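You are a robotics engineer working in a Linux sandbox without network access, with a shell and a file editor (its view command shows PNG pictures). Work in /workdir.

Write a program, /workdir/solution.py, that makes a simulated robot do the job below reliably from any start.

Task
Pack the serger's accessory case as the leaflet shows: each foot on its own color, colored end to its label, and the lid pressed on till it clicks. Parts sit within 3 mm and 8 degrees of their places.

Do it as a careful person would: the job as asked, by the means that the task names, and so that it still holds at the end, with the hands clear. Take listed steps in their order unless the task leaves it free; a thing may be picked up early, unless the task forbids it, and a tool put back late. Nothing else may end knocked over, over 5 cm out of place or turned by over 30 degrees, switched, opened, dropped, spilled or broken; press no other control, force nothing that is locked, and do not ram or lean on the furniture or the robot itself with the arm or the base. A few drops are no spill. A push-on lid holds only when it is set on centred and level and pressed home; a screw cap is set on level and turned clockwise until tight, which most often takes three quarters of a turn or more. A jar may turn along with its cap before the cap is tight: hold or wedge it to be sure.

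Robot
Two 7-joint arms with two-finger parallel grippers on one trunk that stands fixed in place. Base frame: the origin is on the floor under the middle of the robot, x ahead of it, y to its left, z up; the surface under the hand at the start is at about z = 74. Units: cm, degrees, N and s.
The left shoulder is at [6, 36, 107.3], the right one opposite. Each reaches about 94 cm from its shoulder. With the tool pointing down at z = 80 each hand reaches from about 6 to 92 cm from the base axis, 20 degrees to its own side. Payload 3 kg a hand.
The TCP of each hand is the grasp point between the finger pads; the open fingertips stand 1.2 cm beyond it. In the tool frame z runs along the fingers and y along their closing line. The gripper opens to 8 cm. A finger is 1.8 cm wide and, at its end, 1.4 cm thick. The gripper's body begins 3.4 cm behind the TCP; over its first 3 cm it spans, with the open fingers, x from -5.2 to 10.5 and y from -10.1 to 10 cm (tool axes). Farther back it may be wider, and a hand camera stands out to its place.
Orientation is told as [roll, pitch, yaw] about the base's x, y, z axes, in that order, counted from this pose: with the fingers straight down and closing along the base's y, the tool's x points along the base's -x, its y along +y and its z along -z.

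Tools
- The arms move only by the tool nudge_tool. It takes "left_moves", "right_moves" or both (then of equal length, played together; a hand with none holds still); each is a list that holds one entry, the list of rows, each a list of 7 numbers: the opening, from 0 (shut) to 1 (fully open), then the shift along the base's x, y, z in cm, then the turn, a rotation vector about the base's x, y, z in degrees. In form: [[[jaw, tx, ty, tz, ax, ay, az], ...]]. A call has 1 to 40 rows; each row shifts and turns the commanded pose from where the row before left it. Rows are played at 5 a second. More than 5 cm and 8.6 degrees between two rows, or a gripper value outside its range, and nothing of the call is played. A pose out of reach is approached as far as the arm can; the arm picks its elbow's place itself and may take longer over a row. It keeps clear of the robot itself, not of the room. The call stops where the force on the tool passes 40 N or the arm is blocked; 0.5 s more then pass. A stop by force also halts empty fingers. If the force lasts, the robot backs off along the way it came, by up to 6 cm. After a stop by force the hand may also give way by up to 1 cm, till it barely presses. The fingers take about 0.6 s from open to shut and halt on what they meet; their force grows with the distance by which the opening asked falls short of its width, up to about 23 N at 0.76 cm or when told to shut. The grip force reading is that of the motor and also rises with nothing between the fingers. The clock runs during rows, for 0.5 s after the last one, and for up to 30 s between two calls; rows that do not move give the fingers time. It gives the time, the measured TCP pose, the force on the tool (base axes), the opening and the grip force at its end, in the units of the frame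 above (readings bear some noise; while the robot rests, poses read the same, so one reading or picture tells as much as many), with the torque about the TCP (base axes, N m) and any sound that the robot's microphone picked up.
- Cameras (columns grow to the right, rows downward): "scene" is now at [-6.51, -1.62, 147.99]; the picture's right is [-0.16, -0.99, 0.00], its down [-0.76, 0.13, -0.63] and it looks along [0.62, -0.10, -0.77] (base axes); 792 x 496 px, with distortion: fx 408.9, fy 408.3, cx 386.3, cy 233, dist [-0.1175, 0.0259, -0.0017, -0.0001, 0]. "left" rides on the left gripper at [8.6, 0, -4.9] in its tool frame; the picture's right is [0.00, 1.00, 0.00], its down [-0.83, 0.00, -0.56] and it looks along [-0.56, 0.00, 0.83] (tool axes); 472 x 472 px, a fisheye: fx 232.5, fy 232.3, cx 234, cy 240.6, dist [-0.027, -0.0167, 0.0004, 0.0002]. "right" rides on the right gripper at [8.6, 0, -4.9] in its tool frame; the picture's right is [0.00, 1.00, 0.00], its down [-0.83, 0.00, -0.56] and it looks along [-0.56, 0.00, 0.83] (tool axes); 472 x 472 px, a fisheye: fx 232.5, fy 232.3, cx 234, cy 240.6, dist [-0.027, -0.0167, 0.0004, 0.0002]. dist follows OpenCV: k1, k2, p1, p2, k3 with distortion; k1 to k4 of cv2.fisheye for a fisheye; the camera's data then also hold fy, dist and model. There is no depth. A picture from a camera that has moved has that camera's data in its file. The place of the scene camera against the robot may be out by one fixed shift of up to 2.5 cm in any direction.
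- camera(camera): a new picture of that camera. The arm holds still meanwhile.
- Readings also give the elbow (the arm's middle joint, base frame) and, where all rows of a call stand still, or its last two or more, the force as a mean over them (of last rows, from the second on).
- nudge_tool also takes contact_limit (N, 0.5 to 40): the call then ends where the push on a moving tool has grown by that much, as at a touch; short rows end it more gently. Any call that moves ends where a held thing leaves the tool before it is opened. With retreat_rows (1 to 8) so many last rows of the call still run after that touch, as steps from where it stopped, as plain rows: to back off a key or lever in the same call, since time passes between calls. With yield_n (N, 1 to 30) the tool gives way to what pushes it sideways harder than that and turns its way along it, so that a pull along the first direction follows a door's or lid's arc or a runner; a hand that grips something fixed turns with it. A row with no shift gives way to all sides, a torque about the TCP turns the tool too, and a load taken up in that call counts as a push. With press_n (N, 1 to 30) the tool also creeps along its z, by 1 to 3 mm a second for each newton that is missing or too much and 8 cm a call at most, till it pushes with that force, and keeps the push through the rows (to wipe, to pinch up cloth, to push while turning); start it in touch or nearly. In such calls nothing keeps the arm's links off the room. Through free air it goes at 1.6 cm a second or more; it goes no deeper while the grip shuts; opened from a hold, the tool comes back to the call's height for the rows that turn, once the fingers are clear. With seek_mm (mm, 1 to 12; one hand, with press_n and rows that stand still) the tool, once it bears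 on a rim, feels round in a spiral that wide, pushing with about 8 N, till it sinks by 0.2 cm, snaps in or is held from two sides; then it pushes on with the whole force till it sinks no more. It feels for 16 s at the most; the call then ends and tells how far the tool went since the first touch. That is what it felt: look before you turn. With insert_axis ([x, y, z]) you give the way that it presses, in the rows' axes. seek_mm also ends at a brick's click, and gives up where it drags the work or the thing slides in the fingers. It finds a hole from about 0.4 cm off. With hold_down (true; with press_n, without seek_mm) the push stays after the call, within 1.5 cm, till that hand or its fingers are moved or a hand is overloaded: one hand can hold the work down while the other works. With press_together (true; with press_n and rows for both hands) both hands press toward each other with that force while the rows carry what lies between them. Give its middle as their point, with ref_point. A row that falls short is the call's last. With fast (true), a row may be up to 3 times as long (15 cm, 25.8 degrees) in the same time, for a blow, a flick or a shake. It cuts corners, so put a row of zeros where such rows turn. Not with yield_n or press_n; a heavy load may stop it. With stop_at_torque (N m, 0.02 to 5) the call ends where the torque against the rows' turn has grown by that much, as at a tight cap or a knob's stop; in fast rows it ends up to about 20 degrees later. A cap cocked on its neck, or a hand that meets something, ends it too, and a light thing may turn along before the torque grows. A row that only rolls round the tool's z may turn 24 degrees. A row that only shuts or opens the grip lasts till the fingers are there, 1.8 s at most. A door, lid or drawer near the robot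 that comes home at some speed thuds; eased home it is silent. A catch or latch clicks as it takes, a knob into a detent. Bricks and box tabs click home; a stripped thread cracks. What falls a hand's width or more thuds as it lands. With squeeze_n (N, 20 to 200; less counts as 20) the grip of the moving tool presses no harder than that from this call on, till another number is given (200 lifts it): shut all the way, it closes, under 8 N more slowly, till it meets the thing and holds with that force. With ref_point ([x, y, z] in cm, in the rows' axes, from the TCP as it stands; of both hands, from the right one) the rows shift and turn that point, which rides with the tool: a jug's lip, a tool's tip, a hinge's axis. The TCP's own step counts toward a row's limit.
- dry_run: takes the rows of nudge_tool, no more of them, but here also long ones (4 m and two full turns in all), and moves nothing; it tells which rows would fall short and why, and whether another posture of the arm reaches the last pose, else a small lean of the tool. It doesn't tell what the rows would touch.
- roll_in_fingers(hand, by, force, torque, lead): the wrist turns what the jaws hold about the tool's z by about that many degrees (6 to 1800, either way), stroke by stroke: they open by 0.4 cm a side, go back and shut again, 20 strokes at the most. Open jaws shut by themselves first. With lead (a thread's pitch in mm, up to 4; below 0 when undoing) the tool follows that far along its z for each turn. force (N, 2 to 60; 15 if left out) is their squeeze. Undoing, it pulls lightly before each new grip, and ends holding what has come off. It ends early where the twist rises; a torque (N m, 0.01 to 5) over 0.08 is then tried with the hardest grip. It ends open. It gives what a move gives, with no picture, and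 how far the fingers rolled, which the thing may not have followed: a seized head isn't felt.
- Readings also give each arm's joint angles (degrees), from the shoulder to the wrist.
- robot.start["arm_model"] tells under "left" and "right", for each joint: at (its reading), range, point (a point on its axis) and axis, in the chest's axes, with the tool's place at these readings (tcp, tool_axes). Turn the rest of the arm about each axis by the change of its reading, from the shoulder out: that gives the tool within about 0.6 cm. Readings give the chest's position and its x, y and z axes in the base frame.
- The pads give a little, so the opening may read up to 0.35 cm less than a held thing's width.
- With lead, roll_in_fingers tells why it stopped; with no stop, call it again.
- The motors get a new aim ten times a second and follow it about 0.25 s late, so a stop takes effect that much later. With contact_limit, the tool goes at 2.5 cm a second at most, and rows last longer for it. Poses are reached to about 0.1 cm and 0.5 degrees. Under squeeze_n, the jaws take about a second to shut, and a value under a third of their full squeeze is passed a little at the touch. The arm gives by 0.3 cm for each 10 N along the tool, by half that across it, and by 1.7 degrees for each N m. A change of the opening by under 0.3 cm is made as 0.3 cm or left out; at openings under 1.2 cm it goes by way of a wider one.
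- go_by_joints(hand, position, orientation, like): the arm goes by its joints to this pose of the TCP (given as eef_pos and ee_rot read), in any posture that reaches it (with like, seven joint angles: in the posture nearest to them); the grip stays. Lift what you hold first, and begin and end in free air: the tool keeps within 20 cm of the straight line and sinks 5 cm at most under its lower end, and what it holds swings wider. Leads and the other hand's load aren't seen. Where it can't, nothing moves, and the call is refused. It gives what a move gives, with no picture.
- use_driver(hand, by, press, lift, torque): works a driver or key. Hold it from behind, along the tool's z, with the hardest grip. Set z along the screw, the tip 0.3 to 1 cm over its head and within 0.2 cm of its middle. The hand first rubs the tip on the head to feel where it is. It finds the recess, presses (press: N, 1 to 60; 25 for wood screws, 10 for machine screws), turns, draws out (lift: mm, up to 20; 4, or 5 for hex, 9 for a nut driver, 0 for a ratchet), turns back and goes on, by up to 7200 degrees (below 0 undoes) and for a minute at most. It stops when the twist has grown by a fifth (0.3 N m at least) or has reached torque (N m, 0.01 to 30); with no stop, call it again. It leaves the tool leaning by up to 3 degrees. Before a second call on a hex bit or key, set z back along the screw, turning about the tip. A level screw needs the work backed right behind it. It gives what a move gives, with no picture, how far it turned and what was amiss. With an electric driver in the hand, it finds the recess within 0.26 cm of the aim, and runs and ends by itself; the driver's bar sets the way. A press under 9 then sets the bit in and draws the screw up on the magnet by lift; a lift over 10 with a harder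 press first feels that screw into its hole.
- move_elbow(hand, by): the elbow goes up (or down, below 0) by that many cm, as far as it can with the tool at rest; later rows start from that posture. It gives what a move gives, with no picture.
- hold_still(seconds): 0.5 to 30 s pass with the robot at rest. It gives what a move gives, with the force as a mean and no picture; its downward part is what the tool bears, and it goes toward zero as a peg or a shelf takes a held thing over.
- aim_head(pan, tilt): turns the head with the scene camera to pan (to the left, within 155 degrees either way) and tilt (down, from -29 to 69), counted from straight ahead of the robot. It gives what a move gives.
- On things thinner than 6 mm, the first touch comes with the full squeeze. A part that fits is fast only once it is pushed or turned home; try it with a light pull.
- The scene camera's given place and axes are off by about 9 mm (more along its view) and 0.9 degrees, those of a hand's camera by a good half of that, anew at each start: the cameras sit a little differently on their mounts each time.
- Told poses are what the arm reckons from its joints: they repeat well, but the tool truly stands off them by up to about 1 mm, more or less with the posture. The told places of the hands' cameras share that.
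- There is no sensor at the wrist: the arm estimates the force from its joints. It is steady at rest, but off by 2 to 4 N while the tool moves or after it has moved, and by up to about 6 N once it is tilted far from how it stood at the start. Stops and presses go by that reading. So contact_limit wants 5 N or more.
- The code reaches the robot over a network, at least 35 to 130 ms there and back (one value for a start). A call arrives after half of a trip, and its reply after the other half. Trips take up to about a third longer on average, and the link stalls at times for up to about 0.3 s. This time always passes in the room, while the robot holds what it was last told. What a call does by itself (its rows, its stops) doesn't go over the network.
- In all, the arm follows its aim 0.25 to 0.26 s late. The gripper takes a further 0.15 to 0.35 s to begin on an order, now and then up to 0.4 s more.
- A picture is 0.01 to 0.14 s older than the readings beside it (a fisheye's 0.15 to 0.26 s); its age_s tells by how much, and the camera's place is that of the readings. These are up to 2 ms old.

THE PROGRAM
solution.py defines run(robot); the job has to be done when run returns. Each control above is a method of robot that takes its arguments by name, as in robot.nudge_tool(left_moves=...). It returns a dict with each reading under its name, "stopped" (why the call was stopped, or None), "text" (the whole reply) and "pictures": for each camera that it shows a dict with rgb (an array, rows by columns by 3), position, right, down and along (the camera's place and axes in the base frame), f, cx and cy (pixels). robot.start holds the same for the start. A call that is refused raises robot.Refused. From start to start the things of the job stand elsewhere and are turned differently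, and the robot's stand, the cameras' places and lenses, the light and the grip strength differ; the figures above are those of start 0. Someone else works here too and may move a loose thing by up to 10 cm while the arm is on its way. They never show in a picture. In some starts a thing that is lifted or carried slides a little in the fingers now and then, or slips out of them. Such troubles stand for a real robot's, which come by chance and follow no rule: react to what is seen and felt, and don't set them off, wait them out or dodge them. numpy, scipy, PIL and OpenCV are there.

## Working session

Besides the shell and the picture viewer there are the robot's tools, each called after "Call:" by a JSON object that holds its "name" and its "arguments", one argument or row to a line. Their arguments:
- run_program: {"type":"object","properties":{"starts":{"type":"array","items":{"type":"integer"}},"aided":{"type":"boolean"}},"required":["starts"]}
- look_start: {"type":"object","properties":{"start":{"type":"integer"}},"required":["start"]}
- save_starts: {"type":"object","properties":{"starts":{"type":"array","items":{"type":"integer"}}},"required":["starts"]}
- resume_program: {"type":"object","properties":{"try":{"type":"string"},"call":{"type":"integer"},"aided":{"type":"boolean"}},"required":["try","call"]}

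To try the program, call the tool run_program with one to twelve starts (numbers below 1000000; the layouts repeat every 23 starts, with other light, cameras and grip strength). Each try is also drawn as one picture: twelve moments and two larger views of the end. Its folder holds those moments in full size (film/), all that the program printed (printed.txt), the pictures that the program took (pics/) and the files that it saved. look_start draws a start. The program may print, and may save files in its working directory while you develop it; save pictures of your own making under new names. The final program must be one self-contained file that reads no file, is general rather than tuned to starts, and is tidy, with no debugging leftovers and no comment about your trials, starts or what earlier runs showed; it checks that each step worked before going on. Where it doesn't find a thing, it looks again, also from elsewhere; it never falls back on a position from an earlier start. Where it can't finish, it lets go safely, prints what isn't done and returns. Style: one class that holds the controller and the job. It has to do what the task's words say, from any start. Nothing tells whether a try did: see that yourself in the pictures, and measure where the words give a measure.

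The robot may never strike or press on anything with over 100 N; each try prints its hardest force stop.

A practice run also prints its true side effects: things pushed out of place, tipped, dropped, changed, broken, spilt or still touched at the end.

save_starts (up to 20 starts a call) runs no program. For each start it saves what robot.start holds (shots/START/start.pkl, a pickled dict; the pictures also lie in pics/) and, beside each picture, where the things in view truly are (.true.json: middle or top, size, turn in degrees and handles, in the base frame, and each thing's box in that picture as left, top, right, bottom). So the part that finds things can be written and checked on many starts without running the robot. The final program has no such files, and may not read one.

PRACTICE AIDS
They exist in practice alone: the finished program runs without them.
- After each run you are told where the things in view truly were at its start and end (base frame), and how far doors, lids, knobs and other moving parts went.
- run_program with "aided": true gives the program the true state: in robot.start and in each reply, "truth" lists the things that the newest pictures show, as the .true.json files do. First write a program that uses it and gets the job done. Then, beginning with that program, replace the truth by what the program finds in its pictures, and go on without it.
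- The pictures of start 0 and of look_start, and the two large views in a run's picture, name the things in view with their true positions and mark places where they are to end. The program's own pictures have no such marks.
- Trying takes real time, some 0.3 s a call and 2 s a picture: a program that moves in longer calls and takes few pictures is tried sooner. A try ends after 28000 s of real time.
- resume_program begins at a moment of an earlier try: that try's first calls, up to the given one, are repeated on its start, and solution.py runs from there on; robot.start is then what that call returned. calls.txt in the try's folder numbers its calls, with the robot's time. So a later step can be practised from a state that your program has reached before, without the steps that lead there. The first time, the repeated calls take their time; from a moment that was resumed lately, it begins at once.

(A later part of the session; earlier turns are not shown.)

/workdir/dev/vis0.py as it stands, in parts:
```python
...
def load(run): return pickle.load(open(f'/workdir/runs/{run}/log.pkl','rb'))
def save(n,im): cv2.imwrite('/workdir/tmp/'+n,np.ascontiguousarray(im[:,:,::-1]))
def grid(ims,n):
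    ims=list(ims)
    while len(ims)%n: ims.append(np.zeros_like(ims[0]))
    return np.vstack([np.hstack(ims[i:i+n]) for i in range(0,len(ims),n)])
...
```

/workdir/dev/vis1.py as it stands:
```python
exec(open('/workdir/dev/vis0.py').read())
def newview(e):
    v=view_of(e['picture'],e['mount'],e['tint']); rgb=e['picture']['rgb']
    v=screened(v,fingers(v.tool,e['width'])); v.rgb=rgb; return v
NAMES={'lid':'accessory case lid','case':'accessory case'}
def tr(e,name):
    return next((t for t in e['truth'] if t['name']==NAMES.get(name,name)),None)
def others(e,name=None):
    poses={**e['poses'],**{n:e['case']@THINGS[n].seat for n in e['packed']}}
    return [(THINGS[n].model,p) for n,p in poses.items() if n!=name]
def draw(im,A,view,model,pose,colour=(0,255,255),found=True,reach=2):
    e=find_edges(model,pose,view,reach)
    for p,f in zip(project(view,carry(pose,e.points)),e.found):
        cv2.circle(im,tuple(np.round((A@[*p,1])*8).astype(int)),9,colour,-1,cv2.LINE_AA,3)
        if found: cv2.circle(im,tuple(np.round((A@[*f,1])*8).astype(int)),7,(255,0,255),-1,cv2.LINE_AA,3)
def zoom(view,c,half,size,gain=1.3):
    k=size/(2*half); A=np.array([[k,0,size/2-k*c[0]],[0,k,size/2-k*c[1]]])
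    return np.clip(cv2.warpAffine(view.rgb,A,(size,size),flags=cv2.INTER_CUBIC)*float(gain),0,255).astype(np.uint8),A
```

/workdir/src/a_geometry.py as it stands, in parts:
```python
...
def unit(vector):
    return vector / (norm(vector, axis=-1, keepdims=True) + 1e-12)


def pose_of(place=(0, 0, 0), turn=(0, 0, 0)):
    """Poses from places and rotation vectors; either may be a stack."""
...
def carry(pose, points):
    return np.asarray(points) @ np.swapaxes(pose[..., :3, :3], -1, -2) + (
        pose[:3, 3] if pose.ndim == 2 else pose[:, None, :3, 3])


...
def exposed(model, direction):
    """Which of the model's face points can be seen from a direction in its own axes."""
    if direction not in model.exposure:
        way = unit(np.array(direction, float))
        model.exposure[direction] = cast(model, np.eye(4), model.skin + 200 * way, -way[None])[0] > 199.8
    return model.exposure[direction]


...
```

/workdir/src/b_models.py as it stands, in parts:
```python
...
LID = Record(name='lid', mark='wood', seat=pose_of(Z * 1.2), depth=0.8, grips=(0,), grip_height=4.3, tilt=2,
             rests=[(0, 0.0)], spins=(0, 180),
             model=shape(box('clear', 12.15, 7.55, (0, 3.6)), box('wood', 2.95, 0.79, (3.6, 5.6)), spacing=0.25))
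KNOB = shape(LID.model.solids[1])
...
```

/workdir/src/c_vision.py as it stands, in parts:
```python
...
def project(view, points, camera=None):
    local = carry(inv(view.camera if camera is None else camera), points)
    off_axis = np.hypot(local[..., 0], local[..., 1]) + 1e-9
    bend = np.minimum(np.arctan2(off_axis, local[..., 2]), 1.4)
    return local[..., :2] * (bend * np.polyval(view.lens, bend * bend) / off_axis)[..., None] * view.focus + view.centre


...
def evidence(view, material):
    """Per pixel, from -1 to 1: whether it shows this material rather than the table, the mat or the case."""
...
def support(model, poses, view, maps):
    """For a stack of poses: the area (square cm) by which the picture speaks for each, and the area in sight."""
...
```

```bash
cd /workdir; cat > tmp/l1.py <<'EOF'
exec(open('/workdir/dev/vis1.py').read())
m=LID.model
print(len(m.skin), set(m.paint))
for n in np.unique(np.round(unit(m.facets),2),axis=0): 
    sel=(unit(m.facets)@n>0.99); print(n, sel.sum(), norm(m.facets[sel],axis=1).sum(), m.skin[sel].min(0), m.skin[sel].max(0))
for d in [(0,0,3),(1,0,3),(0,1,3)]:
    print(d, exposed(m,d).mean(), exposed(KNOB,d).mean())
L=load('011_start0')
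for i,e in enumerate(L): 
    if e['thing']=='lid' : print(i,e['call'],e['where'],e['hand'],e['thing'])
EOF
python3 tmp/l1.py
```

```text
248 {np.str_('wood')}
[-1.  0.  0.] 20 3.1599999999999993 [-2.95  -0.776  3.617] [-2.95   0.722  5.515]
[ 0. -1.  0.] 74 11.799999999999995 [-2.899 -0.79   3.617] [ 2.933 -0.79   5.594]
[0. 0. 1.] 60 9.322000000000005 [-2.718 -0.776  5.6  ] [2.899 0.777 5.6  ]
[0. 1. 0.] 74 11.799999999999995 [-2.933  0.79   3.617] [2.899 0.79  5.594]
[1. 0. 0.] 20 3.1599999999999993 [ 2.95  -0.776  3.617] [2.95  0.722 5.515]
(0, 0, 3) 1.0 0.8083333333333333
(1, 0, 3) 0.9233870967741935 0.75
(0, 1, 3) 0.7217741935483871 0.5958333333333333
152 779 ['approach', 'attempt', '_named'] right lid
153 782 ['approach', 'attempt', '_named'] right lid
154 789 ['measure_load', 'lower_into_seat', 'attempt'] right lid
155 800 ['attempt', '_named', 'persist'] right lid
```

```bash
cd /workdir; cat > tmp/l1.py <<'EOF'
exec(open('/workdir/dev/vis1.py').read())
L=load('011_start0')
ims=[]
for i in (152,153):
    e=L[i]; v=newview(e); t=tr(e,'lid'); print(t['centre'],t['yaw'],t['tilt'],e['poses']['lid'][:3,3])
    P=pose_of([*t['centre'][:2],t['centre'][2]-2.8],Z*t['yaw'])
    ev=evidence(v,'wood')
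    print(support(LID.model,P[None],v,{'wood':ev}))
    im=np.dstack([np.clip(ev*127+128,0,255)]*3).astype(np.uint8)
    px=project(v,carry(P,LID.model.skin))
    rgb=v.rgb.copy()
    for p in px: cv2.circle(im,tuple(p.round().astype(int)),0,(255,0,0),-1)
    ims+= [rgb,im]
save('a.png',grid(ims,4))
EOF
python3 tmp/l1.py
```

```text
[59.0, -34.3, 77.7] 161.0 0 [ 58.697 -34.377  74.904]
(array([4.621]), array([13.434]))
[59.0, -34.3, 77.7] 161.0 0 [ 59.338 -34.562  74.891]
(array([3.612]), array([9.904]))
```

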